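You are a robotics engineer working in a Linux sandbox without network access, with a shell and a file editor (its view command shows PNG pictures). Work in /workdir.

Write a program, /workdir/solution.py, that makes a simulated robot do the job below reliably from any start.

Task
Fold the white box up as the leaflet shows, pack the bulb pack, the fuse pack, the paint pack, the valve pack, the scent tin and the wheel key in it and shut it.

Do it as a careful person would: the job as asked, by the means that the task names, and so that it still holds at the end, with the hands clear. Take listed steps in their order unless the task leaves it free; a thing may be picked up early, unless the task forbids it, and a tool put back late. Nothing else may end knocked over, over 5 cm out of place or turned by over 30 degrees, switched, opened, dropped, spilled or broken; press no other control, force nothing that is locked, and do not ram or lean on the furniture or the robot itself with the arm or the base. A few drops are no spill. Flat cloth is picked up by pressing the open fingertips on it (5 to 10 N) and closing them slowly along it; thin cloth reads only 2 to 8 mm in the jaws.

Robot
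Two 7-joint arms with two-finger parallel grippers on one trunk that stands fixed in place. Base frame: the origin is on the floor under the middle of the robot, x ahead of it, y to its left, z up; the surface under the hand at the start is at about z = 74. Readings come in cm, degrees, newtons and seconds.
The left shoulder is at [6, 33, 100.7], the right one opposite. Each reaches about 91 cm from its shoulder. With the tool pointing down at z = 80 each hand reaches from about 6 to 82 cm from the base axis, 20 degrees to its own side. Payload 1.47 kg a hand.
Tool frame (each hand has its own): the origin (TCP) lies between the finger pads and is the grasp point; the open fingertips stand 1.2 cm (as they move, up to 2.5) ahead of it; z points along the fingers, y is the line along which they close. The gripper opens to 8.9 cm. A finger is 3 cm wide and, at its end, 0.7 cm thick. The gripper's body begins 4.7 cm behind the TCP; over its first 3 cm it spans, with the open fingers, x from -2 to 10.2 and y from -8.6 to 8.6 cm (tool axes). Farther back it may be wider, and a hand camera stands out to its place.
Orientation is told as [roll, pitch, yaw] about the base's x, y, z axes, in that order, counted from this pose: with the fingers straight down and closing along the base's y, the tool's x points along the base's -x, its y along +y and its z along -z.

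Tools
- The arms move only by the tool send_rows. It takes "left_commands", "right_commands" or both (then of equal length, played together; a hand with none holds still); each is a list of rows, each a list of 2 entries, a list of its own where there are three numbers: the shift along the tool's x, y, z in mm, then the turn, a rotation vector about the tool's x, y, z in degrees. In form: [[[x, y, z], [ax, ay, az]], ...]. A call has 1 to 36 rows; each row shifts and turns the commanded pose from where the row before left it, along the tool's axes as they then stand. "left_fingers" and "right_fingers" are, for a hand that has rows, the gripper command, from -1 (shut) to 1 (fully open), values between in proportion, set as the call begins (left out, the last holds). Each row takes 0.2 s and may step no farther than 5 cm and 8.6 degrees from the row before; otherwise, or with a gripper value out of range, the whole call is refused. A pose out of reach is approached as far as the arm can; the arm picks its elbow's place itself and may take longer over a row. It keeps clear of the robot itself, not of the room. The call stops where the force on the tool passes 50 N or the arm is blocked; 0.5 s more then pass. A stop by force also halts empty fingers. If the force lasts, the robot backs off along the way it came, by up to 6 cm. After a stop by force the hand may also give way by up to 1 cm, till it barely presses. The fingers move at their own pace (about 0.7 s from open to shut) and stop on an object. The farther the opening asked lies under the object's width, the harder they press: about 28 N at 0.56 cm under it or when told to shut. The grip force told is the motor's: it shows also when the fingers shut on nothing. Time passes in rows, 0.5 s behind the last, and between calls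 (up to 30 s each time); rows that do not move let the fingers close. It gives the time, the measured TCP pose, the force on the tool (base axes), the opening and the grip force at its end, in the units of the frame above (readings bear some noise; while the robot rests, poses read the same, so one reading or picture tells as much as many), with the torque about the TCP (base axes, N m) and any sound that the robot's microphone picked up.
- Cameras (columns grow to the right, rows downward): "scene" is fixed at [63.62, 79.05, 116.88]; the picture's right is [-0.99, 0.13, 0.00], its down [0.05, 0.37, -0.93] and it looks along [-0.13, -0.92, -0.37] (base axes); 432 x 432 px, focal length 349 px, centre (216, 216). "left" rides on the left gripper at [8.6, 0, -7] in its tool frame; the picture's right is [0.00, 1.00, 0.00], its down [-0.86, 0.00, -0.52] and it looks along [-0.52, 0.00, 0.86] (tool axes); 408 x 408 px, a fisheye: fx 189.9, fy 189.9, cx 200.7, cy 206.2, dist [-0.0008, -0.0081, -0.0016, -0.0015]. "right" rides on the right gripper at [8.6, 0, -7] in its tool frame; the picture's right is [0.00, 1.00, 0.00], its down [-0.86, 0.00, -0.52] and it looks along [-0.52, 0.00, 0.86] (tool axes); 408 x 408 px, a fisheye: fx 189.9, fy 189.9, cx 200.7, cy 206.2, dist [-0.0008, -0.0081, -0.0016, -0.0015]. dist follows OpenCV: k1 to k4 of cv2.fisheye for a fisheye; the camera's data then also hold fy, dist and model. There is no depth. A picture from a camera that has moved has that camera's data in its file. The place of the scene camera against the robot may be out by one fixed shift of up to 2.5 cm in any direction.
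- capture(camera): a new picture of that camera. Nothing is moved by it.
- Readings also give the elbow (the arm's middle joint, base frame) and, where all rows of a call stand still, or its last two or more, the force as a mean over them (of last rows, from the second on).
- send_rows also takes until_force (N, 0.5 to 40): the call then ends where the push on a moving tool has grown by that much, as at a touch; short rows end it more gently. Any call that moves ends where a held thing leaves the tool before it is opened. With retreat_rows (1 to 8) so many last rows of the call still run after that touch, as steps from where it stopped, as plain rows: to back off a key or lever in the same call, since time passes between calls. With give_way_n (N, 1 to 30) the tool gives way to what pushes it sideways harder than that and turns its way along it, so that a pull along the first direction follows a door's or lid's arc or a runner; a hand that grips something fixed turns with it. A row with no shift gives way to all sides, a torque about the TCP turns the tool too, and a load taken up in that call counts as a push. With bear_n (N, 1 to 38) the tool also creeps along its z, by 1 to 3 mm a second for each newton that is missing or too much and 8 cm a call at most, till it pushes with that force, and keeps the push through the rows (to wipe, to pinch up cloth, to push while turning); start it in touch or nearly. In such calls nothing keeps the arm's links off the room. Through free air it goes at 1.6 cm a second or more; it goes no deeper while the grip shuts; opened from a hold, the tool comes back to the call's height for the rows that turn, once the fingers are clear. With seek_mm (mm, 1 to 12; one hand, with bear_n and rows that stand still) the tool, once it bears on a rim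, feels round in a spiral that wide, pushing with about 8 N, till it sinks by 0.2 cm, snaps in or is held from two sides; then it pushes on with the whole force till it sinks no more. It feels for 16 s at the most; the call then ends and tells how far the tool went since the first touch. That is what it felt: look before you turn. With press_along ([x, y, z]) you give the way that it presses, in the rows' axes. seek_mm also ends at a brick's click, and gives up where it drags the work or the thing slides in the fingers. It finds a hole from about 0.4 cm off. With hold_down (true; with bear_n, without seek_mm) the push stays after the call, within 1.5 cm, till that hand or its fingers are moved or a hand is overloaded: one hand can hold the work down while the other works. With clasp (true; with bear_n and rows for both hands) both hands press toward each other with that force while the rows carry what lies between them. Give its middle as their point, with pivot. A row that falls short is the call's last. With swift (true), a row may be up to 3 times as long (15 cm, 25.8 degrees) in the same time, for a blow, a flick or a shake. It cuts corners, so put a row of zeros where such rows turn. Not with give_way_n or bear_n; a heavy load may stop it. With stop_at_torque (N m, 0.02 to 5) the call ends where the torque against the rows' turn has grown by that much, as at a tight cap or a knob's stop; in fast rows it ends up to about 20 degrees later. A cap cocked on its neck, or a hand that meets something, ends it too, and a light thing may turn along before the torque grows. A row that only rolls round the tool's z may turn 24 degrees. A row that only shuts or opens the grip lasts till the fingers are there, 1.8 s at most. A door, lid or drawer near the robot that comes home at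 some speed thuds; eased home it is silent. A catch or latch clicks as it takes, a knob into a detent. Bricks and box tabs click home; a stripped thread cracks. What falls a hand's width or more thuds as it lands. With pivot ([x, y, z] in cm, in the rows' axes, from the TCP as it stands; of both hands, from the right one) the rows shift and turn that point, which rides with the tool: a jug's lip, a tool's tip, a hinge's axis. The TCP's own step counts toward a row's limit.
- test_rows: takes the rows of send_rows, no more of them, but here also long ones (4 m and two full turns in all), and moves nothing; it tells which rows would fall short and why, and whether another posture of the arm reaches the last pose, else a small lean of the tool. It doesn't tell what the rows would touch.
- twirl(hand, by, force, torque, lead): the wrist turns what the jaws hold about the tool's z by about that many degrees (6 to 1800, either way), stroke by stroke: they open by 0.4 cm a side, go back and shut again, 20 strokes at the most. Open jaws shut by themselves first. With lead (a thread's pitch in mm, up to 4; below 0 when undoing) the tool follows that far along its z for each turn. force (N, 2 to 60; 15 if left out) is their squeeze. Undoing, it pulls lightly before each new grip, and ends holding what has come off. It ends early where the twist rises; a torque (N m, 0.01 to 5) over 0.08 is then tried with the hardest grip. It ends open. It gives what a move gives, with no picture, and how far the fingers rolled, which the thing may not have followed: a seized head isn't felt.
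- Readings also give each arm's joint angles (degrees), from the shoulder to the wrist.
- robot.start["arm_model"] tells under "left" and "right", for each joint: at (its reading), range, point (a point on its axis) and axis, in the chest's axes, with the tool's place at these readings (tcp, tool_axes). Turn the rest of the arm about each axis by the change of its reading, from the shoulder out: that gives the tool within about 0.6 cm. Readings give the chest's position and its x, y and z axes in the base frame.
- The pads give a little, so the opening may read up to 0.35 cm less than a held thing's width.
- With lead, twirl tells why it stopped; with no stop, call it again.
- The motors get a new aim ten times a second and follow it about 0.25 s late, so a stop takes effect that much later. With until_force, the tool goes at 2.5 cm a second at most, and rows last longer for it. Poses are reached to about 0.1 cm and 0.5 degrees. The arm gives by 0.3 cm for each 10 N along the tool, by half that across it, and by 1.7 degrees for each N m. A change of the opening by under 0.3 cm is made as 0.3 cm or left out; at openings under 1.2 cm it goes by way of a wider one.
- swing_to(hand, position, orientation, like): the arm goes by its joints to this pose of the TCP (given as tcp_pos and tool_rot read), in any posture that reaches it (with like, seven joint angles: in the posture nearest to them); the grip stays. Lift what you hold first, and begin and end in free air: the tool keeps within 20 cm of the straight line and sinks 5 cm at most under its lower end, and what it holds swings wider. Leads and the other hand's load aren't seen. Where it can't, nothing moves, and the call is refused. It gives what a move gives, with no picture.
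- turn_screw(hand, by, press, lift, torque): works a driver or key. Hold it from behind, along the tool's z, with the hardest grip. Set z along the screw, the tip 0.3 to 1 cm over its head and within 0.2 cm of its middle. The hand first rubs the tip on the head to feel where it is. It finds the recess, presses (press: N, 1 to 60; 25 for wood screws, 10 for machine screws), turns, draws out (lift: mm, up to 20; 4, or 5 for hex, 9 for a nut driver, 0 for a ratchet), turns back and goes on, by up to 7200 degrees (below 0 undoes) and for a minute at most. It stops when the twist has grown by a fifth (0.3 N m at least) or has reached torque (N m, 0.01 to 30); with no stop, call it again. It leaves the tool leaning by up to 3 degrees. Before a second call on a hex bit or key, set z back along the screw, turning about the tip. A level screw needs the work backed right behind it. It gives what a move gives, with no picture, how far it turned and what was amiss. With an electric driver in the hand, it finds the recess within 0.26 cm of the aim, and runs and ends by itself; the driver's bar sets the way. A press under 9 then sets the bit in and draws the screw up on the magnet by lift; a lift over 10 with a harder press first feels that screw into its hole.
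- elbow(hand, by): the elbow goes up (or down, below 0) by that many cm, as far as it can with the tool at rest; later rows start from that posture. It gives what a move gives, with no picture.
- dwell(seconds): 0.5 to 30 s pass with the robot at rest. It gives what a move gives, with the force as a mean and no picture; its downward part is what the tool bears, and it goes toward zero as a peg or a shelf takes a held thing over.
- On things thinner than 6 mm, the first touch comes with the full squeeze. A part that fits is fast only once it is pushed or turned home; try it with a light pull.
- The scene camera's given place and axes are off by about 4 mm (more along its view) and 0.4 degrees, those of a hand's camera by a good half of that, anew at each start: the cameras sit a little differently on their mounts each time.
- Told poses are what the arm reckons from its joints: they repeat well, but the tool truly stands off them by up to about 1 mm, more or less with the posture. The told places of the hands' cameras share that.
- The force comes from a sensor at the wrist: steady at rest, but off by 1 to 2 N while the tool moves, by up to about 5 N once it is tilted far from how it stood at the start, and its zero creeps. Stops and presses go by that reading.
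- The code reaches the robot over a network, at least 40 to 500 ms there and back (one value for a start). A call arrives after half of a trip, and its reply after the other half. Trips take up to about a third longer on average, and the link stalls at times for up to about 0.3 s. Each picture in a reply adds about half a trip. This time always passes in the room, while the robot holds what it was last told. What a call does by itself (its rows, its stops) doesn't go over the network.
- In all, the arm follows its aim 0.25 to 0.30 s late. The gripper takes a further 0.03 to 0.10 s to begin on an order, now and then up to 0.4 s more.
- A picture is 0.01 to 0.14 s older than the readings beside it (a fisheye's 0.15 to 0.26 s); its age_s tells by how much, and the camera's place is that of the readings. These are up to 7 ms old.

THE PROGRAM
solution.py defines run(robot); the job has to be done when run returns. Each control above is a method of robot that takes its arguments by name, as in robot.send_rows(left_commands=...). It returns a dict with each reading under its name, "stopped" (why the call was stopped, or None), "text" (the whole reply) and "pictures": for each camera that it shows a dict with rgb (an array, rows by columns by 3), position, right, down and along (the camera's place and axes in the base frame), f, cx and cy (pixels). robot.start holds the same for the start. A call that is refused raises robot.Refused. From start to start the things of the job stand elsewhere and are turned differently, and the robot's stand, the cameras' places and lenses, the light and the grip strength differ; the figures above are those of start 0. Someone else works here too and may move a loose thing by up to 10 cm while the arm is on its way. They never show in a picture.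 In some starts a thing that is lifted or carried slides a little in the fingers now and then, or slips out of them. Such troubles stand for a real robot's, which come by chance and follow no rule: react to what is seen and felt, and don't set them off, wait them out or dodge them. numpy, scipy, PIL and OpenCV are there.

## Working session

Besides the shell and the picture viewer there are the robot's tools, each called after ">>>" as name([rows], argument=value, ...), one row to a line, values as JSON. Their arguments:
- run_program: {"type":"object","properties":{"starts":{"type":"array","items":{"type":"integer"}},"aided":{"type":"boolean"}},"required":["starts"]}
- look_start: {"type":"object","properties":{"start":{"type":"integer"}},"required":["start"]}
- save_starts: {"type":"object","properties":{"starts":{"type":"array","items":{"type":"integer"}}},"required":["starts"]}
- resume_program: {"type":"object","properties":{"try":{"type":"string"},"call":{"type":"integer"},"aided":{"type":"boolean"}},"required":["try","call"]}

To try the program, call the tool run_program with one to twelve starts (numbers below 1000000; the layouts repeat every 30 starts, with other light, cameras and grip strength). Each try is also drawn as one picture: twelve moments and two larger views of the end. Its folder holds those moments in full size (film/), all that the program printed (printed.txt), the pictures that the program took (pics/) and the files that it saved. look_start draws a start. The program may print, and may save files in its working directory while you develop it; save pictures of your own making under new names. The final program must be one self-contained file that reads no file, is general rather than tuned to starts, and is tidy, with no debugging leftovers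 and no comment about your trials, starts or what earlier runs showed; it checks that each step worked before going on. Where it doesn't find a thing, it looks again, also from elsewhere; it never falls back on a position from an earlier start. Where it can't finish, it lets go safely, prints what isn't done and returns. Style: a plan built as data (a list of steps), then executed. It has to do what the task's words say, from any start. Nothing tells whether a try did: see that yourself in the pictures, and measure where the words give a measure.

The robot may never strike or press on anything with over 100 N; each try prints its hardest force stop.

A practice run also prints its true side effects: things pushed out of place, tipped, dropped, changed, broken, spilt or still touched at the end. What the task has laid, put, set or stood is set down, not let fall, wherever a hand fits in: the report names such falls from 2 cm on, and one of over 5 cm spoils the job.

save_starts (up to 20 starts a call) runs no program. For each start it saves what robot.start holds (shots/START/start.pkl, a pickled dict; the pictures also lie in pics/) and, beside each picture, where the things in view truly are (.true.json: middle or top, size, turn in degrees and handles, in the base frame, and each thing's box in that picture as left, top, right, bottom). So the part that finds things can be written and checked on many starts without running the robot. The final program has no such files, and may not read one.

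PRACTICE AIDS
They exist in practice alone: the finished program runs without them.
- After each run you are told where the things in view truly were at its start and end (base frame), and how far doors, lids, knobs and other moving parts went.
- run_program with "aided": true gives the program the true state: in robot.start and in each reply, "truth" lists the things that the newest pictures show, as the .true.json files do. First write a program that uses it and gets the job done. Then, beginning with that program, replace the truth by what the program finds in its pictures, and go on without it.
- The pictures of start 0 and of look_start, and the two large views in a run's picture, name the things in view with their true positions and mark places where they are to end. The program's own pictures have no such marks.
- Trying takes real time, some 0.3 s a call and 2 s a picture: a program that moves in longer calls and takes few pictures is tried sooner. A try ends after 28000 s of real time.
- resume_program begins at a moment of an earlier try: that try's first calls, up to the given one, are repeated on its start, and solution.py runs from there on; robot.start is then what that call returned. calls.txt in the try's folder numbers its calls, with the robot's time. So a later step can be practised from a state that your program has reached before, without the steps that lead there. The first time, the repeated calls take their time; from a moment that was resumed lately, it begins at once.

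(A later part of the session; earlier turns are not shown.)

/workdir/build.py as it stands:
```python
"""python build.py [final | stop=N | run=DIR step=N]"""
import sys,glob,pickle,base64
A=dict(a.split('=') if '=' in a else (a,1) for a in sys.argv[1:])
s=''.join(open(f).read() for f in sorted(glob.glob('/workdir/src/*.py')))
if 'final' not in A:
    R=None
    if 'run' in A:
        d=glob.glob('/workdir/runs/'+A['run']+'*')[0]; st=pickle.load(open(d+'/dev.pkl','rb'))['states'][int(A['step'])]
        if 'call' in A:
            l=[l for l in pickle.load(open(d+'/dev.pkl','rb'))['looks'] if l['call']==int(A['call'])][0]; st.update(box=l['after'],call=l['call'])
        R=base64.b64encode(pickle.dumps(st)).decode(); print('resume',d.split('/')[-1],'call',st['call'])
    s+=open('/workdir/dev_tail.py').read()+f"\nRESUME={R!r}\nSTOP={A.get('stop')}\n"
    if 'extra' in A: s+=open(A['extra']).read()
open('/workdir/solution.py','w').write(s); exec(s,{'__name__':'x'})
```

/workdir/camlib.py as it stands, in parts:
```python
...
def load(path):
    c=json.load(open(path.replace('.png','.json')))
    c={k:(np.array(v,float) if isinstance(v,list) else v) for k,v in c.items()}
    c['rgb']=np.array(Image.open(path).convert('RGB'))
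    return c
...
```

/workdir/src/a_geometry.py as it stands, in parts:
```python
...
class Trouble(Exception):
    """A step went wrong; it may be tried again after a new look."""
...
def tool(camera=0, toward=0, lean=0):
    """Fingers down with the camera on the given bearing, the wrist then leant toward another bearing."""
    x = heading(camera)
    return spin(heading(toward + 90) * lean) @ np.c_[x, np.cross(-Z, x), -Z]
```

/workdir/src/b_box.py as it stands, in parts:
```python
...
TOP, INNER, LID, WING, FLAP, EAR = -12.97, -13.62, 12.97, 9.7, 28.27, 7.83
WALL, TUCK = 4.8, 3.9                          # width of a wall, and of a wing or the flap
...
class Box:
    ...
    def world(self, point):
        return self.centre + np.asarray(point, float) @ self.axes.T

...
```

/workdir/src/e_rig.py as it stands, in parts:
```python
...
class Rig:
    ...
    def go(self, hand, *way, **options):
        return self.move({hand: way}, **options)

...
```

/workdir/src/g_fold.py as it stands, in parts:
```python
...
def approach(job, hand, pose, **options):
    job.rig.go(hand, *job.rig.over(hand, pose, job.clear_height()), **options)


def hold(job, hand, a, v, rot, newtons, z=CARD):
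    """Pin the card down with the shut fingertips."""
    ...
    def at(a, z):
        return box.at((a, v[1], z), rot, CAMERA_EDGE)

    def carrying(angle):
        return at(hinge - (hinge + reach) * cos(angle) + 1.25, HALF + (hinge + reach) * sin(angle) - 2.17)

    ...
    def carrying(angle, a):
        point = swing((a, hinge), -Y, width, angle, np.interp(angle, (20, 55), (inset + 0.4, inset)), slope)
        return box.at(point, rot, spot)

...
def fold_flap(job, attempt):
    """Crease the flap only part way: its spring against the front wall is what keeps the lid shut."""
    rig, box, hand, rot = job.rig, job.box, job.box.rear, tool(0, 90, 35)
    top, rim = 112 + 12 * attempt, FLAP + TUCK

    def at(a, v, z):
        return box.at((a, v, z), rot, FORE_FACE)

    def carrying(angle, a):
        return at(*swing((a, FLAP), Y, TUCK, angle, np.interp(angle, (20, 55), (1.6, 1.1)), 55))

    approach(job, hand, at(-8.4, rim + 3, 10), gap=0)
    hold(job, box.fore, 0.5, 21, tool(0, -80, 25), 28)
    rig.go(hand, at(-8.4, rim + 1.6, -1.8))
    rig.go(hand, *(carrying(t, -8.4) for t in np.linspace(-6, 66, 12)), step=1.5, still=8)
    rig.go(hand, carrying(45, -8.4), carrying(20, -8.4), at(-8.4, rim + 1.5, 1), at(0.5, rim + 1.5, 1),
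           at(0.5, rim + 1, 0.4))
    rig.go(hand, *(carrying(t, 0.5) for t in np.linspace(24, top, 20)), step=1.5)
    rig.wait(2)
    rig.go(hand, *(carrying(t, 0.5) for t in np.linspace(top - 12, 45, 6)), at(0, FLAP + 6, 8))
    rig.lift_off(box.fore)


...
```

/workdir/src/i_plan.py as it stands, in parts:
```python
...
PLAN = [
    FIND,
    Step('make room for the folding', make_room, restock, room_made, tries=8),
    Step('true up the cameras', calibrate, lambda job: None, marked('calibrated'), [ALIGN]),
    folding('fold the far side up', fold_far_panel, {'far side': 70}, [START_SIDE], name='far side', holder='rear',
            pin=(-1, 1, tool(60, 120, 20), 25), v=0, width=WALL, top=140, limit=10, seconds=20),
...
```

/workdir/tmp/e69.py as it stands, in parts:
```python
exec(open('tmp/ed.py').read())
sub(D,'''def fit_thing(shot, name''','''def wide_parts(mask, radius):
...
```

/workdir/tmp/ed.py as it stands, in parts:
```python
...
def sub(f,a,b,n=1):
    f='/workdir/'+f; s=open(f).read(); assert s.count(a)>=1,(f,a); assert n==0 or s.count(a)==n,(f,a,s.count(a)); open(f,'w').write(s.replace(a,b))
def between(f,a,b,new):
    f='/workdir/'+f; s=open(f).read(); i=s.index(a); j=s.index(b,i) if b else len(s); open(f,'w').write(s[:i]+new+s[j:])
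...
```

View /workdir/tmp/m.png

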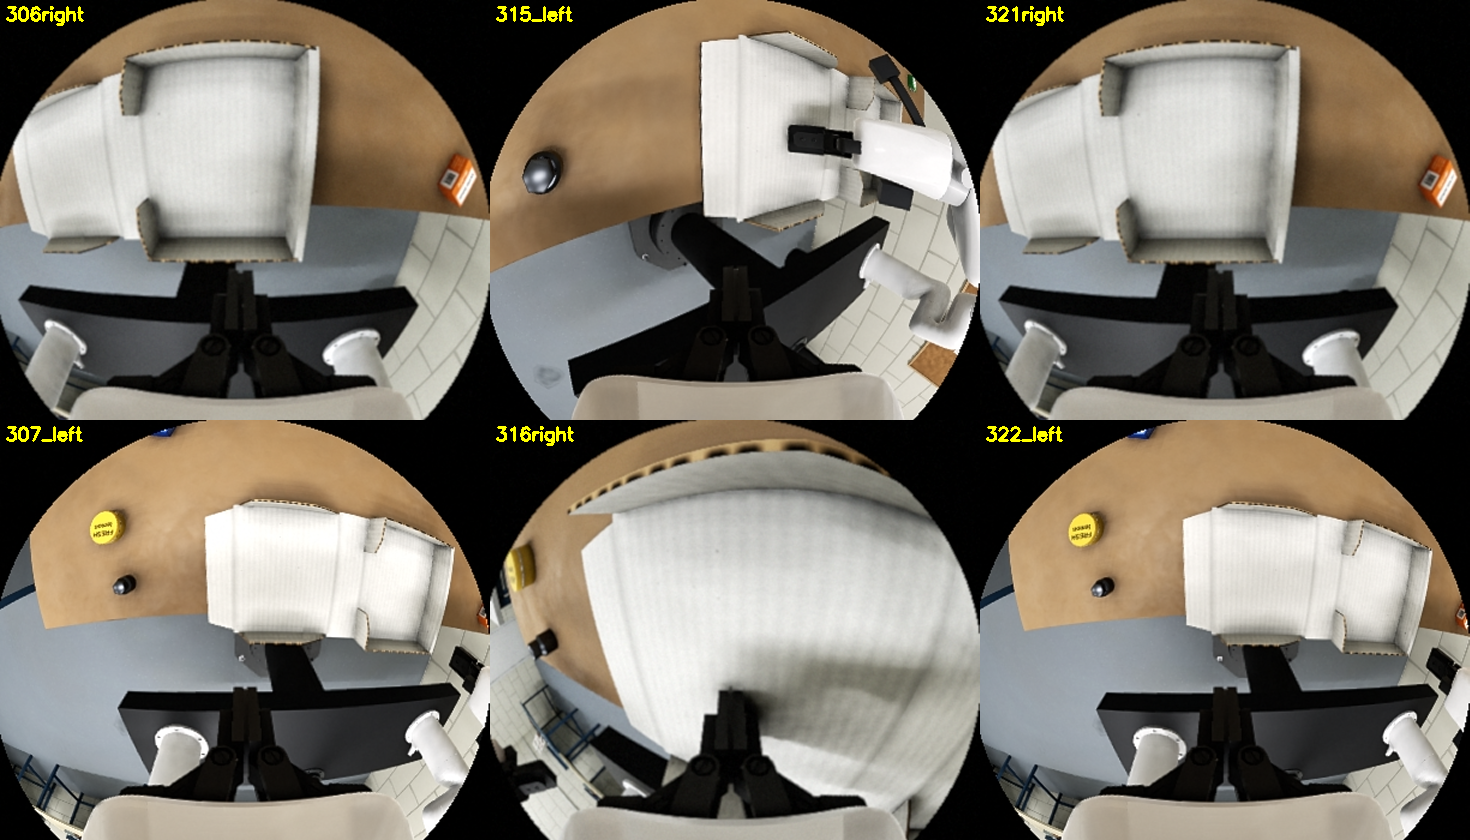

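```bash
cd /workdir; cp solution.py tmp/final_078.py; cat > solution.py <<'E'
def run(robot):
    r=robot.start
    for k in ('left_tcp_pos','left_tool_rot','left_contact_force','right_tcp_pos','right_contact_force'): print(k,r[k])
    print(r['text'][:300])
    for cam in ('left','scene'):
        r=robot.capture(camera=cam)
        for t in r['truth']:
            if t['name'] in ('white box','white box lid flap','white box lid','white box inside top'): print(cam,t['name'],t.get('centre'),t.get('top'),t.get('yaw'))
E
grep -h "find the box\|true up" runs/07[246]*start67/notes.txt runs/07[246]*start37/notes.txt 2>/dev/null | head; python - <<'E'
import pickle,glob
for d in sorted(glob.glob('/workdir/runs/07[246]*')):
    D=pickle.load(open(d+'/dev.pkl','rb')); print(d[-11:],'%.2f'%D['looks'][-1]['edge'],end=' | ')
E
```

```text
[0 c10 t16] find the box and the (21.6 -21.2 90.5) ERR[0.4 0. ] 0.5 tilt0 
[2 c139 t240] true up the cameras (5.5 -9.0 89.7) 
072_start55 31.30 | 072_start56 41.30 | 072_start57 41.30 | 072_start58 41.20 | 072_start59 36.35 | 072_start60 36.30 | 072_start61 46.20 | 072_start62 41.25 | 072_start63 46.20 | 072_start64 36.30 | 072_start65 36.30 | 072_start83 41.40 | 074_start66 41.20 | 074_start67 36.30 | 074_start68 46.40 | 074_start69 41.30 | 074_start70 36.20 | 074_start71 41.40 | 074_start72 36.20 | 074_start73 36.20 | 074_start74 31.20 | 074_start75 41.30 | 074_start76 41.30 | 074_start77 36.30 | 076_start78 36.40 | 076_start79 31.20 | 076_start80 36.30 | 076_start81 41.30 | 076_start82 41.20 | 076_start84 41.30 | 076_start85 31.30 | 076_start86 41.30 | 076_start87 41.30 | 076_start88 41.30 | 076_start89 36.30 | 076_start90 36.30 | 
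```

>>> resume_program(try="078_start97", call=317, aided=true)

```text
start 97: the program ran to its end; ended at 736 s after 2 calls; force stops 1, the hardest at 70 N; side effects: ws kit lid is still touched; picture: runs/079_start97/film.png
truly, at the start (base frame, cm): white box middle [57.3, -21.2, 74.1], turned 0.0 degrees; bulb pack middle [42.4, -41.3, 75.7], turned -30.0 degrees; white box inside top [57.3, -21.0, 74.3], turned 0.0 degrees; fuse pack middle [70.6, -40.9, 75.0], turned 107.0 degrees; paint pack middle [81.1, -46.0, 75.3], turned -165.0 degrees; valve pack middle [69.5, 29.3, 75.1], turned -23.0 degrees; scent tin middle [51.7, 23.0, 75.3], turned 63.0 degrees; wheel key middle [42.0, 18.7, 75.8], turned 20.0 degrees; white box left lid wing middle [45.7, -0.3, 74.1], turned to 0.0 degrees (shut 90.0, open 0.0); white box left back ear middle [44.7, -10.7, 74.1], turned to 0.0 degrees (shut 90.0, open 0.0); white box lid flap middle [57.3, 9.0, 74.1], turned to 0.0 degrees (shut 90.0, open 0.0); white box lid middle [57.3, -0.6, 74.1], turned to 0.0 degrees (shut 90.0, open 0.0); white box back wall middle [57.3, -10.6, 74.1], turned to -0.0 degrees (shut 90.0, open 0.0); white box left side middle [44.7, -21.2, 74.1], turned to 0.0 degrees (shut 90.0, open 0.0); white box left front ear middle [44.7, -31.9, 74.1], turned to -0.0 degrees (shut 90.0, open 0.0)
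truly, at the end (base frame, cm): white box middle [42.3, -8.4, 74.2], turned -1.0 degrees; bulb pack middle [42.4, -41.3, 75.7], turned -30.0 degrees; white box inside top [42.3, -8.3, 74.3], turned -1.0 degrees; fuse pack middle [65.3, -46.2, 75.0], turned 77.0 degrees; valve pack middle [69.5, 29.3, 75.1], turned -23.0 degrees; scent tin middle [51.7, 38.6, 75.3], turned 85.0 degrees; wheel key middle [42.0, 36.6, 75.8], turned 40.0 degrees; white box lid middle [42.6, 12.2, 74.1], turned to -0.0 degrees (shut 90.0, open 0.0); white box left lid wing middle [32.9, 12.6, 76.0], turned to 89.7 degrees (shut 90.0, open 0.0); white box back wall middle [42.4, 2.1, 74.1], turned to 0.1 degrees (shut 90.0, open 0.0); white box lid flap middle [42.7, 21.8, 74.2], turned to 0.3 degrees (shut 90.0, open 0.0); white box right lid wing middle [52.3, 12.4, 76.0], turned to 89.3 degrees (shut 90.0, open 0.0); white box left back ear middle [34.9, -0.2, 76.6], turned to 83.7 degrees (shut 90.0, open 0.0); white box right back ear middle [49.9, -0.3, 76.6], turned to 81.7 degrees (shut 90.0, open 0.0); white box left side middle [32.1, -8.3, 76.6], turned to 89.3 degrees (shut 90.0, open 0.0); white box right side middle [52.5, -8.6, 76.6], turned to 89.3 degrees (shut 90.0, open 0.0)
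truly, parts that move: white box left lid wing turns from 90 (shut) to 0 (open) degrees: 0 at the start, 0 to 150 on the way, 89.7 at the end; white box left back ear turns from 90 (shut) to 0 (open) degrees: 0 at the start, -9.1 to 143.8 on the way, 83.7 at the end; white box lid flap turns from 90 (shut) to 0 (open) degrees: 0 at the start, 0 to 0.3 on the way, 0.3 at the end; white box lid turns from 90 (shut) to 0 (open) degrees: 0 at the start, -1.7 to 0 on the way, -0 at the end; white box back wall turns from 90 (shut) to 0 (open) degrees: -0 at the start, -0 to 15.3 on the way, 0.1 at the end; white box left side turns from 90 (shut) to 0 (open) degrees: 0 at the start, 0 to 138.9 on the way, 89.3 at the end; white box left front ear turns from 90 (shut) to 0 (open) degrees: -0 at the start, -9.1 to 135.5 on the way, 89.6 at the end; white box right lid wing turns from 90 (shut) to 0 (open) degrees: 0 at the start, 0 to 149.6 on the way, 89.3 at the end
left_tcp_pos [34.57, 27.7, 76.23]
left_tool_rot [35.4, 0.7, 179.1]
left_contact_force [-2.3, 2.3, 6.6]
right_tcp_pos [41.7, 11.91, 76.7]
right_contact_force [-1.0, -1.1, 3.0]
t: 735.5
left_tcp_pos: [34.57, 27.7, 76.23]
left_tool_rot: [35.4, 0.7, 179.1]
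left_contact_force: [-2.3, 2.3, 6.6]
left_torque: [-0.08, -0.01, -0.02]
left_finger_gap: 0.0
left_grip_force: 22.1
left_joint angles: [24.2, 2.4, -32.5, 158.2, 59.6, 43.4, -62.3]
left_elbow: [12.3, 33.2, 129.81]
right_tcp_
left white box [42.3, -8.4, 74.2] None -1.0
left white box lid [42.6, 12.2, 74.1] None None
left white box lid flap [42.7, 21.8, 74.2] None None
scene white box [42.3, -8.4, 74.2] None -1.0
scene white box lid [42.6, 12.2, 74.1] None None
scene white box lid flap [42.7, 21.8, 74.2] None None
```

```bash
cd /workdir; python - <<'E'
exec(open('tmp/ed.py').read())
sub(G,"""    top, rim = 112 + 12 * attempt, FLAP + TUCK
""","""    top, rim = 112 + 12 * attempt, FLAP + TUCK
    corner = min(-8.4, job.edge - box.world((0, rim, 0))[0] - 2.2 - 0.2 * attempt)     # clear of the table's edge
""",1)
between(G,"    approach(job, hand, at(-8.4, rim + 3, 10), gap=0)","           at(0.5, rim + 1, 0.4))",'''XXX''')
E
grep -n -B3 -A6 XXX src/g_fold.py; cat tmp/ed.py
```

```text
260-    def carrying(angle, a):
261-        return at(*swing((a, FLAP), Y, TUCK, angle, np.interp(angle, (20, 55), (1.6, 1.1)), 55))
262-
263:XXX           at(0.5, rim + 1, 0.4))
264-    rig.go(hand, *(carrying(t, 0.5) for t in np.linspace(24, top, 20)), step=1.5)
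265-    rig.wait(2)
266-    rig.go(hand, *(carrying(t, 0.5) for t in np.linspace(top - 12, 45, 6)), at(0, FLAP + 6, 8))
267-    rig.lift_off(box.fore)
268-
269-
import re
def sub(f,a,b,n=1):
    f='/workdir/'+f; s=open(f).read(); assert s.count(a)>=1,(f,a); assert n==0 or s.count(a)==n,(f,a,s.count(a)); open(f,'w').write(s.replace(a,b))
def between(f,a,b,new):
    f='/workdir/'+f; s=open(f).read(); i=s.index(a); j=s.index(b,i) if b else len(s); open(f,'w').write(s[:i]+new+s[j:])
A,B,C,D,E,F,G,H,I=['src/'+n+'.py' for n in 'a_geometry b_box c_vision d_things e_rig f_look g_fold h_pack i_plan'.split()]
```

```bash
cd /workdir; python - <<'E'
exec(open('tmp/ed.py').read())
sub(G,"XXX","""    approach(job, hand, at(corner, rim + 3, 10), gap=0)
    hold(job, box.fore, 0.5, 21, tool(0, -80, 25), 28)
    rig.go(hand, at(corner, rim + 2, 1.5), still=1)
    if not rig.go(hand, at(corner, rim + 1.6, -1.8), step=0.3, touch=5):
        raise Trouble("the fingers met the table's edge")
    rig.go(hand, *(carrying(t, corner) for t in np.linspace(-6, 66, 12)), step=1.5, still=8)
    rig.go(hand, carrying(45, corner), carrying(20, corner), at(corner, rim + 1.5, 1), at(0.5, rim + 1.5, 1),
""",1)
E
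sed -n 249,275p src/g_fold.py
cat > tmp/e80.py <<'E'
_ff = fold_flap
def _flap(job, attempt):
    keep = job.edge
    job.edge = job.box.world((0, FLAP + TUCK, 0))[0] - 6.9
    try: _ff(job, attempt)
    finally: job.edge = keep
PLAN[13] = PLAN[13]._replace(act=_flap)
E
python build.py run=076_start89 step=13 stop=14 extra=tmp/e80.py
```

```text
def fold_flap(job, attempt):
    """Crease the flap only part way: its spring against the front wall is what keeps the lid shut."""
    rig, box, hand, rot = job.rig, job.box, job.box.rear, tool(0, 90, 35)
    top, rim = 112 + 12 * attempt, FLAP + TUCK
    corner = min(-8.4, job.edge - box.world((0, rim, 0))[0] - 2.2 - 0.2 * attempt)     # clear of the table's edge

    def at(a, v, z):
        return box.at((a, v, z), rot, FORE_FACE)

    def carrying(angle, a):
        return at(*swing((a, FLAP), Y, TUCK, angle, np.interp(angle, (20, 55), (1.6, 1.1)), 55))

    approach(job, hand, at(corner, rim + 3, 10), gap=0)
    hold(job, box.fore, 0.5, 21, tool(0, -80, 25), 28)
    rig.go(hand, at(corner, rim + 2, 1.5), still=1)
    if not rig.go(hand, at(corner, rim + 1.6, -1.8), step=0.3, touch=5):
        raise Trouble("the fingers met the table's edge")
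    rig.go(hand, *(carrying(t, corner) for t in np.linspace(-6, 66, 12)), step=1.5, still=8)
    rig.go(hand, carrying(45, corner), carrying(20, corner), at(corner, rim + 1.5, 1), at(0.5, rim + 1.5, 1),
           at(0.5, rim + 1, 0.4))
    rig.go(hand, *(carrying(t, 0.5) for t in np.linspace(24, top, 20)), step=1.5)
    rig.wait(2)
    rig.go(hand, *(carrying(t, 0.5) for t in np.linspace(top - 12, 45, 6)), at(0, FLAP + 6, 8))
    rig.lift_off(box.fore)

resume 076_start89 call 306
```

>>> resume_program(try="076_start89", call=306, aided=true)

```text
start 89: the program ran to its end; ended at 815 s after 18 calls; force stops 0; side effects: none; picture: runs/080_start89/film.png
truly, at the start (base frame, cm): white box middle [55.7, -15.6, 74.1], turned 24.0 degrees; bulb pack middle [68.6, -38.5, 75.7], turned 17.0 degrees; white box inside top [55.6, -15.4, 74.3], turned 24.0 degrees; fuse pack middle [50.8, -40.0, 75.0], turned -20.0 degrees; paint pack middle [45.7, -48.7, 75.3], turned -14.0 degrees; valve pack middle [61.7, 19.8, 75.1], turned 75.0 degrees; scent tin middle [50.0, 41.4, 75.3], turned 117.0 degrees; wheel key middle [43.7, 25.4, 75.8], turned 161.0 degrees; white box lid middle [47.2, 3.2, 74.1], turned to -0.0 degrees (shut 90.0, open 0.0); white box lid flap middle [43.3, 12.0, 74.1], turned to 0.0 degrees (shut 90.0, open 0.0); white box right lid wing middle [57.6, 8.2, 74.1], turned to 0.0 degrees (shut 90.0, open 0.0); white box left lid wing middle [36.6, -1.2, 74.1], turned to 0.0 degrees (shut 90.0, open 0.0); white box back wall middle [51.4, -5.9, 74.1], turned to -0.0 degrees (shut 90.0, open 0.0); white box right back ear middle [62.8, -0.8, 74.1], turned to 0.0 degrees (shut 90.0, open 0.0); white box left back ear middle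 [39.9, -11.1, 74.1], turned to 0.0 degrees (shut 90.0, open 0.0); white box left side middle [44.2, -20.7, 74.1], turned to 0.0 degrees (shut 90.0, open 0.0)
truly, at the end (base frame, cm): white box middle [42.2, -8.0, 74.2], turned 1.0 degrees; bulb pack middle [68.6, -38.5, 75.7], turned 17.0 degrees; white box inside top [42.2, -7.9, 74.3], turned 1.0 degrees; fuse pack middle [50.8, -40.0, 75.0], turned -20.0 degrees; paint pack middle [45.7, -48.7, 75.3], turned -14.0 degrees; valve pack middle [66.5, 19.5, 75.1], turned 77.0 degrees; scent tin middle [50.0, 41.4, 75.3], turned 117.0 degrees; wheel key middle [43.0, 36.3, 75.8], turned 175.0 degrees; white box wall top middle [42.3, -15.9, 79.0], turned to 90.3 degrees (shut 90.0, open 0.0); white box left side middle [32.0, -8.2, 76.6], turned to 89.3 degrees (shut 90.0, open 0.0); white box inner wall middle [42.3, -15.5, 76.6], turned to 88.8 degrees (shut 90.0, open 0.0); white box front wall middle [42.3, -16.2, 76.6], turned to 89.4 degrees (shut 90.0, open 0.0); white box left back ear middle [34.6, 0.0, 76.6], turned to 84.3 degrees (shut 90.0, open 0.0); white box right front ear middle [49.5, -15.8, 76.6], turned to 89.6 degrees (shut 90.0, open 0.0); white box right side middle [52.4, -7.9, 76.6], turned to 89.3 degrees (shut 90.0, open 0.0); white box back wall middle [42.0, 2.5, 74.2], turned to -0.0 degrees (shut 90.0, open 0.0)
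truly, parts that move: white box lid turns from 90 (shut) to 0 (open) degrees: -0 at the start, -1.5 to -0 on the way, 0 at the end; white box lid flap turns from 90 (shut) to 0 (open) degrees: 0 at the start, 0 to 111.4 on the way, 60.8 at the end; white box right lid wing turns from 90 (shut) to 0 (open) degrees: 0 at the start, 0 to 151 on the way, 90.2 at the end; white box left lid wing turns from 90 (shut) to 0 (open) degrees: 0 at the start, 0 to 150.3 on the way, 89.9 at the end; white box back wall turns from 90 (shut) to 0 (open) degrees: -0 at the start, -1.2 to 14.1 on the way, -0 at the end; white box right back ear turns from 90 (shut) to 0 (open) degrees: 0 at the start, -10.3 to 140.7 on the way, 81.7 at the end; white box left back ear turns from 90 (shut) to 0 (open) degrees: 0 at the start, -6.7 to 144 on the way, 84.3 at the end; white box left side turns from 90 (shut) to 0 (open) degrees: 0 at the start, 0 to 137.7 on the way, 89.3 at the end
ALL DONE t=814 troubles 0
```

```bash
cd /workdir; python build.py final; awk 'length>120' solution.py | wc -l; md5sum solution.py; cp solution.py tmp/final_081.py; tail -12 solution.py
```

```text
0
d1c452560b09819326aa7da77632e901  solution.py
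    return step.done(job, step.tries)


def run(robot):
    job, steps = Job(robot), list(PLAN)
    withdraw(job)
    while steps and carry_out(job, steps[0]):
        del steps[0]
    withdraw(job)
    undone = '; '.join(step.what for step in steps)
    print(f'Not done: {undone}.' if undone else 'The box is folded, packed and shut.')
```

>>> run_program(starts=[103,104,105,106,107,108,109,110,111,112,113,114])

```text
start 103: the program ran to its end; ended at 1287 s after 525 calls; force stops 0; side effects: none; picture: runs/081_start103/film.png
truly, at the start (base frame, cm): white box middle [55.5, 11.2, 74.1], turned 176.0 degrees; bulb pack middle [71.2, -18.9, 75.7], turned 177.0 degrees; white box inside top [55.5, 11.1, 74.3], turned 176.0 degrees; fuse pack middle [83.5, -21.2, 75.0], turned -175.0 degrees; paint pack middle [48.2, -31.2, 75.3], turned -44.0 degrees; valve pack middle [58.7, 35.9, 75.1], turned -88.0 degrees; scent tin middle [72.0, 50.0, 75.3], turned 171.0 degrees; wheel key middle [67.5, 43.7, 75.8], turned 179.0 degrees
truly, at the end (base frame, cm): white box inside top [47.9, 9.0, 74.3], turned -180.0 degrees; white box wall top middle [47.8, 17.0, 79.0], turned to 88.6 degrees (shut 90.0, open 0.0); white box front wall middle [47.8, 17.3, 76.6], turned to 89.4 degrees (shut 90.0, open 0.0); white box inner wall middle [47.8, 16.6, 76.6], turned to 90.6 degrees (shut 90.0, open 0.0); white box lid flap middle [47.8, 16.2, 76.4], turned to 85.0 degrees (shut 90.0, open 0.0); white box lid middle [47.9, 8.4, 78.7], turned to 94.7 degrees (shut 90.0, open 0.0); white box right side middle [37.7, 9.1, 76.6], turned to 89.6 degrees (shut 90.0, open 0.0); white box left lid wing middle [57.5, 8.7, 76.8], turned to 92.3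 degrees (shut 90.0, open 0.0); white box left side middle [58.0, 9.2, 76.6], turned to 89.6 degrees (shut 90.0, open 0.0); white box back wall middle [47.9, 0.9, 76.6], turned to 87.5 degrees (shut 90.0, open 0.0)
truly, parts that move: white box right front ear turns from 90 (shut) to 0 (open) degrees: -0 at the start, -8.4 to 139.4 on the way, 89.6 at the end; white box front wall turns from 90 (shut) to 0 (open) degrees: -0 at the start, -0 to 90.6 on the way, 89.4 at the end; white box right side turns from 90 (shut) to 0 (open) degrees: 0 at the start, 0 to 138.6 on the way, 89.6 at the end; white box wall top turns from 90 (shut) to 0 (open) degrees: -0 at the start, -0 to 97.8 on the way, 88.6 at the end; white box inner wall turns from 90 (shut) to 0 (open) degrees: 0 at the start, 0 to 109 on the way, 90.6 at the end; white box right back ear turns from 90 (shut) to 0 (open) degrees: 0 at the start, -8.4 to 142.5 on the way, 89.6 at the end; white box left front ear turns from 90 (shut) to 0 (open) degrees: -0 at the start, -6.6 to 137.9 on the way, 89.6 at the end; white box back wall turns from 90 (shut) to 0 (open) degrees: -0 at the start, -0 to 90.5 on the way, 87.5 at the end
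The box is folded, packed and shut.

start 104: the program ran to its end; ended at 1404 s after 554 calls; force stops 0; side effects: none; picture: runs/081_start104/film.png
truly, at the start (base frame, cm): white box middle [50.1, 5.3, 74.1], turned 178.0 degrees; bulb pack middle [66.3, -34.0, 75.7], turned -81.0 degrees; white box inside top [50.1, 5.1, 74.3], turned 178.0 degrees; fuse pack middle [52.0, -43.1, 75.0], turned -97.0 degrees; paint pack middle [40.9, -45.3, 75.3], turned 106.0 degrees; valve pack middle [43.5, 29.8, 75.1], turned -173.0 degrees; scent tin middle [57.1, 46.4, 75.3], turned 168.0 degrees; wheel key middle [37.7, 37.2, 75.8], turned -81.0 degrees; white box lid flap middle [49.2, -25.0, 74.1], turned to 0.0 degrees (shut 90.0, open 0.0); white box lid middle [49.5, -15.4, 74.1], turned to 0.0 degrees (shut 90.0, open 0.0); white box left lid wing middle [61.1, -16.0, 74.1], turned to 0.0 degrees (shut 90.0, open 0.0); white box right lid wing middle [38.0, -15.3, 74.1], turned to 0.0 degrees (shut 90.0, open 0.0); white box right front ear middle [37.9, 16.4, 74.1], turned to -0.0 degrees (shut 90.0, open 0.0); white box back wall middle [49.8, -5.3, 74.1], turned to -0.0 degrees (shut 90.0, open 0.0); white box front wall middle [50.4, 15.8, 74.1], turned to -0.0 degrees (shut 90.0, open 0.0); white box wall top middle [50.5, 18.6, 74.1], turned to -0.0 degrees (shut 90.0, open 0.0)
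truly, at the end (base frame, cm): white box middle [42.9, 9.3, 74.1], turned 180.0 degrees; white box inside top [42.9, 9.1, 74.3], turned 180.0 degrees; white box wall top middle [42.9, 17.1, 79.0], turned to 88.9 degrees (shut 90.0, open 0.0); white box front wall middle [42.9, 17.4, 76.6], turned to 89.4 degrees (shut 90.0, open 0.0); white box inner wall middle [42.9, 16.7, 76.6], turned to 90.3 degrees (shut 90.0, open 0.0); white box lid flap middle [42.9, 16.3, 76.4], turned to 84.9 degrees (shut 90.0, open 0.0); white box lid middle [42.9, 8.5, 78.6], turned to 94.7 degrees (shut 90.0, open 0.0); white box left lid wing middle [52.5, 8.8, 76.8], turned to 92.6 degrees (shut 90.0, open 0.0); white box left side middle [53.0, 9.2, 76.6], turned to 89.6 degrees (shut 90.0, open 0.0); white box right side middle [32.7, 9.3, 76.6], turned to 89.6 degrees (shut 90.0, open 0.0); white box back wall middle [42.9, 1.0, 76.6], turned to 87.5 degrees (shut 90.0, open 0.0); leaflet middle [82.0, 7.0, 87.3], turned -81.0 degrees
truly, parts that move: white box lid flap turns from 90 (shut) to 0 (open) degrees: 0 at the start, 0 to 100.6 on the way, 84.9 at the end; white box lid turns from 90 (shut) to 0 (open) degrees: 0 at the start, -1.5 to 94.7 on the way, 94.7 at the end; white box left lid wing turns from 90 (shut) to 0 (open) degrees: 0 at the start, 0 to 155.9 on the way, 92.6 at the end; white box right lid wing turns from 90 (shut) to 0 (open) degrees: 0 at the start, 0 to 150.3 on the way, 89.6 at the end; white box right front ear turns from 90 (shut) to 0 (open) degrees: -0 at the start, -9.1 to 139.2 on the way, 89.6 at the end; white box back wall turns from 90 (shut) to 0 (open) degrees: -0 at the start, -1.4 to 90.5 on the way, 87.5 at the end; white box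 front wall turns from 90 (shut) to 0 (open) degrees: -0 at the start, -0 to 90.6 on the way, 89.4 at the end; white box wall top turns from 90 (shut) to 0 (open) degrees: -0 at the start, -0 to 98.7 on the way, 88.9 at the end
While trying to raise the back wall: the box seems to have been moved.
The box is folded, packed and shut.

start 105: the program ran to its end; ended at 1158 s after 537 calls; force stops 0; side effects: none; picture: runs/081_start105/film.png
truly, at the start (base frame, cm): white box middle [63.9, 3.3, 74.1], turned 179.0 degrees; bulb pack middle [83.0, -29.4, 75.7], turned -169.0 degrees; white box inside top [63.9, 3.1, 74.3], turned 179.0 degrees; fuse pack middle [51.0, -31.9, 75.0], turned -83.0 degrees; paint pack middle [59.6, -36.9, 75.3], turned -168.0 degrees; valve pack middle [63.5, 40.6, 75.1], turned -142.0 degrees; scent tin middle [72.2, 27.7, 75.3], turned -174.0 degrees; wheel key middle [54.7, 27.9, 75.8], turned -10.0 degrees; white box right front ear middle [51.5, 14.3, 74.1], turned to -0.0 degrees (shut 90.0, open 0.0); white box right side middle [51.3, 3.5, 74.1], turned to 0.0 degrees (shut 90.0, open 0.0); white box inner wall middle [64.2, 19.3, 74.1], turned to 0.0 degrees (shut 90.0, open 0.0); white box wall top middle [64.1, 16.6, 74.1], turned to -0.0 degrees (shut 90.0, open 0.0); white box front wall middle [64.1, 13.9, 74.1], turned to -0.0 degrees (shut 90.0, open 0.0); white box right back ear middle [51.1, -7.0, 74.1], turned to 0.0 degrees (shut 90.0, open 0.0); white box left front ear middle [76.6, 13.8, 74.1], turned to -0.0 degrees (shut 90.0, open 0.0); white box back wall middle [63.7, -7.3, 74.1], turned to -0.0 degrees (shut 90.0, open 0.0)
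truly, at the end (base frame, cm): white box inside top [53.0, 9.1, 74.3], turned -180.0 degrees; white box wall top middle [52.9, 17.2, 79.0], turned to 88.5 degrees (shut 90.0, open 0.0); white box front wall middle [52.9, 17.5, 76.6], turned to 89.4 degrees (shut 90.0, open 0.0); white box inner wall middle [52.9, 16.8, 76.6], turned to 90.7 degrees (shut 90.0, open 0.0); white box lid flap middle [52.9, 16.3, 76.3], turned to 84.8 degrees (shut 90.0, open 0.0); white box lid middle [53.0, 8.6, 78.6], turned to 94.9 degrees (shut 90.0, open 0.0); white box right side middle [42.8, 9.2, 76.6], turned to 89.6 degrees (shut 90.0, open 0.0); white box left lid wing middle [62.6, 8.9, 76.8], turned to 92.2 degrees (shut 90.0, open 0.0); white box left side middle [63.1, 9.4, 76.6], turned to 89.6 degrees (shut 90.0, open 0.0); white box back wall middle [53.0, 1.0, 76.6], turned to 87.5 degrees (shut 90.0, open 0.0)
truly, parts that move: white box right front ear turns from 90 (shut) to 0 (open) degrees: -0 at the start, -8.2 to 138.6 on the way, 89.6 at the end; white box right side turns from 90 (shut) to 0 (open) degrees: 0 at the start, 0 to 138.5 on the way, 89.6 at the end; white box inner wall turns from 90 (shut) to 0 (open) degrees: 0 at the start, 0 to 109.1 on the way, 90.7 at the end; white box wall top turns from 90 (shut) to 0 (open) degrees: -0 at the start, -0 to 98 on the way, 88.5 at the end; white box front wall turns from 90 (shut) to 0 (open) degrees: -0 at the start, -0 to 90.6 on the way, 89.4 at the end; white box right back ear turns from 90 (shut) to 0 (open) degrees: 0 at the start, -8.2 to 142.3 on the way, 89.5 at the end; white box left front ear turns from 90 (shut) to 0 (open) degrees: -0 at the start, -7 to 138.3 on the way, 89.6 at the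 end; white box back wall turns from 90 (shut) to 0 (open) degrees: -0 at the start, -1.2 to 90.5 on the way, 87.5 at the end
The box is folded, packed and shut.

start 106: the program ran to its end; ended at 1289 s after 574 calls; force stops 0; side effects: none; picture: runs/081_start106/film.png
truly, at the start (base frame, cm): white box middle [58.8, -12.9, 74.1], turned 12.0 degrees; bulb pack middle [63.2, -35.1, 75.7], turned 16.0 degrees; white box inside top [58.7, -12.7, 74.3], turned 12.0 degrees; fuse pack middle [74.3, -44.7, 75.0], turned 177.0 degrees; paint pack middle [56.5, -44.4, 75.3], turned 34.0 degrees; valve pack middle [87.4, 27.3, 75.1], turned -169.0 degrees; scent tin middle [49.2, 30.4, 75.3], turned 9.0 degrees; wheel key middle [50.4, 23.0, 75.8], turned 88.0 degrees; white box left lid wing middle [43.3, 5.3, 74.1], turned to 0.0 degrees (shut 90.0, open 0.0); white box lid middle [54.6, 7.3, 74.1], turned to 0.0 degrees (shut 90.0, open 0.0); white box lid flap middle [52.7, 16.7, 74.1], turned to 0.0 degrees (shut 90.0, open 0.0); white box left back ear middle [44.4, -5.1, 74.1], turned to 0.0 degrees (shut 90.0, open 0.0); white box back wall middle [56.7, -2.5, 74.1], turned to -0.0 degrees (shut 90.0, open 0.0); white box right lid wing middle [65.9, 9.9, 74.1], turned to 0.0 degrees (shut 90.0, open 0.0); white box left side middle [46.5, -15.4, 74.1], turned to 0.0 degrees (shut 90.0, open 0.0); white box left front ear middle [48.6, -25.9, 74.1], turned to -0.0 degrees (shut 90.0, open 0.0)
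truly, at the end (base frame, cm): white box inside top [52.8, -8.9, 74.3], turned 0.0 degrees; white box wall top middle [52.8, -16.9, 79.0], turned to 88.6 degrees (shut 90.0, open 0.0); white box front wall middle [52.8, -17.2, 76.6], turned to 89.4 degrees (shut 90.0, open 0.0); white box inner wall middle [52.8, -16.5, 76.6], turned to 90.6 degrees (shut 90.0, open 0.0); white box lid flap middle [52.8, -16.1, 76.4], turned to 85.0 degrees (shut 90.0, open 0.0); white box lid middle [52.8, -8.3, 78.7], turned to 94.7 degrees (shut 90.0, open 0.0); white box left side middle [42.6, -9.0, 76.6], turned to 89.6 degrees (shut 90.0, open 0.0); white box right lid wing middle [62.4, -8.6, 76.8], turned to 92.7 degrees (shut 90.0, open 0.0); white box right side middle [63.0, -9.1, 76.6], turned to 89.6 degrees (shut 90.0, open 0.0); white box back wall middle [52.8, -0.8, 76.6], turned to 87.5 degrees (shut 90.0, open 0.0)
truly, parts that move: white box left lid wing turns from 90 (shut) to 0 (open) degrees: 0 at the start, 0 to 150.2 on the way, 89.7 at the end; white box lid turns from 90 (shut) to 0 (open) degrees: 0 at the start, -1.5 to 94.7 on the way, 94.7 at the end; white box lid flap turns from 90 (shut) to 0 (open) degrees: 0 at the start, 0 to 101.3 on the way, 85 at the end; white box left back ear turns from 90 (shut) to 0 (open) degrees: 0 at the start, -9.7 to 144.4 on the way, 89.4 at the end; white box back wall turns from 90 (shut) to 0 (open) degrees: -0 at the start, -1.6 to 90.5 on the way, 87.5 at the end; white box right lid wing turns from 90 (shut) to 0 (open) degrees: 0 at the start, 0 to 155.9 on the way, 92.7 at the end; white box left side turns from 90 (shut) to 0 (open) degrees: 0 at the start, 0 to 139.2 on the way, 89.6 at the end; white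 box left front ear turns from 90 (shut) to 0 (open) degrees: -0 at the start, -9.7 to 137.9 on the way, 89.6 at the end
While trying to pack the fuse pack: a thing slipped out of the fingers.
While trying to pack the scent tin: a thing slipped out of the fingers.
The box is folded, packed and shut.

start 107: the program ran to its end; ended at 1336 s after 615 calls; force stops 0; side effects: none; picture: runs/081_start107/film.png
truly, at the start (base frame, cm): white box middle [57.1, -9.1, 74.1], turned 31.0 degrees; bulb pack middle [53.9, -38.1, 75.7], turned -122.0 degrees; white box inside top [57.0, -9.0, 74.3], turned 31.0 degrees; fuse pack middle [45.3, -31.7, 75.0], turned 96.0 degrees; paint pack middle [69.3, -34.8, 75.3], turned -9.0 degrees; valve pack middle [56.6, 30.2, 75.1], turned -1.0 degrees; scent tin middle [40.8, 29.9, 75.3], turned -3.0 degrees; wheel key middle [66.6, 34.1, 75.8], turned 120.0 degrees; white box left front ear middle [51.8, -24.8, 74.1], turned to -0.0 degrees (shut 90.0, open 0.0); white box right lid wing middle [56.4, 14.8, 74.1], turned to 0.0 degrees (shut 90.0, open 0.0); white box left side middle [46.3, -15.5, 74.1], turned to 0.0 degrees (shut 90.0, open 0.0); white box front wall middle [62.5, -18.2, 74.1], turned to -0.0 degrees (shut 90.0, open 0.0); white box wall top middle [63.9, -20.6, 74.1], turned to -0.0 degrees (shut 90.0, open 0.0); white box inner wall middle [65.3, -22.9, 74.1], turned to -0.0 degrees (shut 90.0, open 0.0); white box right back ear middle [62.5, 6.3, 74.1], turned to 0.0 degrees (shut 90.0, open 0.0); white box lid middle [46.6, 8.6, 74.1], turned to -0.0 degrees (shut 90.0, open 0.0)
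truly, at the end (base frame, cm): white box inside top [47.9, -9.0, 74.3], turned 0.0 degrees; white box wall top middle [47.9, -17.0, 79.0], turned to 88.2 degrees (shut 90.0, open 0.0); white box front wall middle [47.9, -17.4, 76.6], turned to 89.4 degrees (shut 90.0, open 0.0); white box inner wall middle [47.9, -16.6, 76.6], turned to 90.9 degrees (shut 90.0, open 0.0); white box lid flap middle [47.9, -16.2, 76.3], turned to 84.8 degrees (shut 90.0, open 0.0); white box lid middle [47.9, -8.5, 78.6], turned to 94.9 degrees (shut 90.0, open 0.0); white box left lid wing middle [38.2, -8.7, 76.8], turned to 89.8 degrees (shut 90.0, open 0.0); white box left side middle [37.7, -9.2, 76.6], turned to 89.6 degrees (shut 90.0, open 0.0); white box right lid wing middle [57.5, -8.7, 76.8], turned to 92.8 degrees (shut 90.0, open 0.0); white box right side middle [58.1, -9.2, 76.6], turned to 89.6 degrees (shut 90.0, open 0.0); white box back wall middle [47.9, -0.9, 76.6], turned to 87.5 degrees (shut 90.0, open 0.0)
truly, parts that move: white box left front ear turns from 90 (shut) to 0 (open) degrees: -0 at the start, -11 to 137.7 on the way, 89.6 at the end; white box right lid wing turns from 90 (shut) to 0 (open) degrees: 0 at the start, 0 to 156.2 on the way, 92.8 at the end; white box left side turns from 90 (shut) to 0 (open) degrees: 0 at the start, 0 to 139.8 on the way, 89.6 at the end; white box front wall turns from 90 (shut) to 0 (open) degrees: -0 at the start, -0 to 90.6 on the way, 89.4 at the end; white box wall top turns from 90 (shut) to 0 (open) degrees: -0 at the start, -0 to 98.4 on the way, 88.2 at the end; white box inner wall turns from 90 (shut) to 0 (open) degrees: -0 at the start, -0 to 108.9 on the way, 90.9 at the end; white box right back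 ear turns from 90 (shut) to 0 (open) degrees: 0 at the start, -4.9 to 142.1 on the way, 90 at the end; white box lid turns from 90 (shut) to 0 (open) degrees: -0 at the start, -1.5 to 94.9 on the way, 94.9 at the end
While trying to raise the back wall: the box seems to have been moved.
While trying to pack the wheel key: a thing slipped out of the fingers.
The box is folded, packed and shut.

start 108: the program ran to its end; ended at 1215 s after 510 calls; force stops 0; side effects: none; picture: runs/081_start108/film.png
truly, at the start (base frame, cm): white box middle [54.1, -3.3, 74.1], turned 14.0 degrees; bulb pack middle [74.9, -47.7, 75.7], turned 57.0 degrees; white box inside top [54.0, -3.1, 74.3], turned 14.0 degrees; fuse pack middle [66.7, -36.7, 75.0], turned -55.0 degrees; paint pack middle [55.4, -43.6, 75.3], turned -116.0 degrees; valve pack middle [65.3, 32.9, 75.1], turned -101.0 degrees; scent tin middle [47.1, 43.2, 75.3], turned 88.0 degrees; wheel key middle [66.5, 24.9, 75.8], turned -158.0 degrees; white box left front ear middle [44.6, -16.8, 74.1], turned to -0.0 degrees (shut 90.0, open 0.0); white box left side middle [41.9, -6.4, 74.1], turned to 0.0 degrees (shut 90.0, open 0.0); white box wall top middle [57.4, -16.2, 74.1], turned to -0.0 degrees (shut 90.0, open 0.0); white box front wall middle [56.7, -13.5, 74.1], turned to -0.0 degrees (shut 90.0, open 0.0); white box inner wall middle [58.0, -18.8, 74.1], turned to -0.0 degrees (shut 90.0, open 0.0); white box left lid wing middle [37.7, 14.2, 74.1], turned to 0.0 degrees (shut 90.0, open 0.0); white box lid middle [49.0, 16.7, 74.1], turned to 0.0 degrees (shut 90.0, open 0.0); white box lid flap middle [46.6, 26.0, 74.1], turned to 0.0 degrees (shut 90.0, open 0.0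)
truly, at the end (base frame, cm): white box inside top [47.8, -9.0, 74.3], turned 0.0 degrees; white box wall top middle [47.8, -17.0, 79.0], turned to 88.2 degrees (shut 90.0, open 0.0); white box front wall middle [47.8, -17.4, 76.6], turned to 89.4 degrees (shut 90.0, open 0.0); white box inner wall middle [47.8, -16.6, 76.6], turned to 90.9 degrees (shut 90.0, open 0.0); white box lid flap middle [47.8, -16.2, 76.3], turned to 84.7 degrees (shut 90.0, open 0.0); white box lid middle [47.8, -8.5, 78.6], turned to 94.9 degrees (shut 90.0, open 0.0); white box left lid wing middle [38.1, -8.7, 76.8], turned to 89.5 degrees (shut 90.0, open 0.0); white box left side middle [37.7, -9.2, 76.6], turned to 89.6 degrees (shut 90.0, open 0.0); white box right lid wing middle [57.5, -8.7, 76.8], turned to 90.1 degrees (shut 90.0, open 0.0); white box right side middle [58.0, -9.2, 76.6], turned to 89.6 degrees (shut 90.0, open 0.0); white box back wall middle [47.9, -0.9, 76.6], turned to 87.5 degrees (shut 90.0, open 0.0)
truly, parts that move: white box left front ear turns from 90 (shut) to 0 (open) degrees: -0 at the start, -10.5 to 138.3 on the way, 89.6 at the end; white box left side turns from 90 (shut) to 0 (open) degrees: 0 at the start, 0 to 139.6 on the way, 89.6 at the end; white box wall top turns from 90 (shut) to 0 (open) degrees: -0 at the start, -0 to 98.5 on the way, 88.2 at the end; white box front wall turns from 90 (shut) to 0 (open) degrees: -0 at the start, -0 to 90.6 on the way, 89.4 at the end; white box inner wall turns from 90 (shut) to 0 (open) degrees: -0 at the start, -0 to 109 on the way, 90.9 at the end; white box left lid wing turns from 90 (shut) to 0 (open) degrees: 0 at the start, 0 to 150.2 on the way, 89.5 at the end; white box lid turns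 from 90 (shut) to 0 (open) degrees: 0 at the start, -1.5 to 94.9 on the way, 94.9 at the end; white box lid flap turns from 90 (shut) to 0 (open) degrees: 0 at the start, 0 to 101.6 on the way, 84.7 at the end
While trying to raise the back wall: the box seems to have been moved.
The box is folded, packed and shut.

start 109: the program ran to its end; ended at 1227 s after 553 calls; force stops 0; side effects: none; picture: runs/081_start109/film.png
truly, at the start (base frame, cm): white box middle [46.3, 3.4, 74.1], turned 25.0 degrees; bulb pack middle [54.0, -30.8, 75.7], turned 76.0 degrees; white box inside top [46.2, 3.6, 74.3], turned 25.0 degrees; fuse pack middle [63.4, -30.5, 75.0], turned -142.0 degrees; paint pack middle [43.9, -29.4, 75.3], turned 114.0 degrees; valve pack middle [77.3, 48.8, 75.1], turned 103.0 degrees; scent tin middle [44.2, 53.0, 75.3], turned -117.0 degrees; wheel key middle [43.4, 40.2, 75.8], turned 105.0 degrees; white box left front ear middle [39.6, -11.7, 74.1], turned to -0.0 degrees (shut 90.0, open 0.0); white box wall top middle [52.0, -8.6, 74.1], turned to -0.0 degrees (shut 90.0, open 0.0); white box front wall middle [50.8, -6.1, 74.1], turned to -0.0 degrees (shut 90.0, open 0.0); white box inner wall middle [53.2, -11.0, 74.1], turned to -0.0 degrees (shut 90.0, open 0.0); white box right lid wing middle [47.8, 27.3, 74.1], turned to 0.0 degrees (shut 90.0, open 0.0); white box lid middle [37.5, 22.1, 74.1], turned to -0.0 degrees (shut 90.0, open 0.0); white box left side middle [35.0, -2.0, 74.1], turned to 0.0 degrees (shut 90.0, open 0.0); white box lid flap middle [33.3, 30.7, 74.1], turned to 0.0 degrees (shut 90.0, open 0.0)
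truly, at the end (base frame, cm): white box middle [42.9, -9.0, 74.1], turned 0.0 degrees; white box inside top [42.9, -8.9, 74.3], turned 0.0 degrees; white box wall top middle [42.9, -16.9, 79.0], turned to 81.6 degrees (shut 90.0, open 0.0); white box front wall middle [42.9, -17.2, 76.6], turned to 89.5 degrees (shut 90.0, open 0.0); white box inner wall middle [42.9, -16.5, 76.7], turned to 97.5 degrees (shut 90.0, open 0.0); white box lid flap middle [42.9, -16.1, 76.5], turned to 85.3 degrees (shut 90.0, open 0.0); white box lid middle [42.9, -8.3, 78.7], turned to 94.4 degrees (shut 90.0, open 0.0); white box right lid wing middle [52.5, -8.5, 76.8], turned to 92.6 degrees (shut 90.0, open 0.0); white box right side middle [53.1, -9.0, 76.6], turned to 89.5 degrees (shut 90.0, open 0.0); white box left side middle [32.7, -9.1, 76.6], turned to 89.5 degrees (shut 90.0, open 0.0); white box back wall middle [42.9, -0.8, 76.6], turned to 87.5 degrees (shut 90.0, open 0.0)
truly, parts that move: white box left front ear turns from 90 (shut) to 0 (open) degrees: -0 at the start, -5.8 to 136 on the way, 89.6 at the end; white box wall top turns from 90 (shut) to 0 (open) degrees: -0 at the start, -0 to 98.5 on the way, 81.6 at the end; white box front wall turns from 90 (shut) to 0 (open) degrees: -0 at the start, -0 to 92 on the way, 89.5 at the end; white box inner wall turns from 90 (shut) to 0 (open) degrees: -0 at the start, -0 to 108.9 on the way, 97.5 at the end; white box right lid wing turns from 90 (shut) to 0 (open) degrees: 0 at the start, 0 to 155.8 on the way, 92.6 at the end; white box lid turns from 90 (shut) to 0 (open) degrees: -0 at the start, -1.6 to 94.4 on the way, 94.4 at the end; white box left side turns from 90 (shut) to 0 (open) degrees: 0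 at the start, 0 to 137.3 on the way, 89.5 at the end; white box lid flap turns from 90 (shut) to 0 (open) degrees: 0 at the start, 0 to 103 on the way, 85.3 at the end
While trying to pack the scent tin: a thing slipped out of the fingers.
While trying to pack the wheel key: a thing slipped out of the fingers.
The box is folded, packed and shut.

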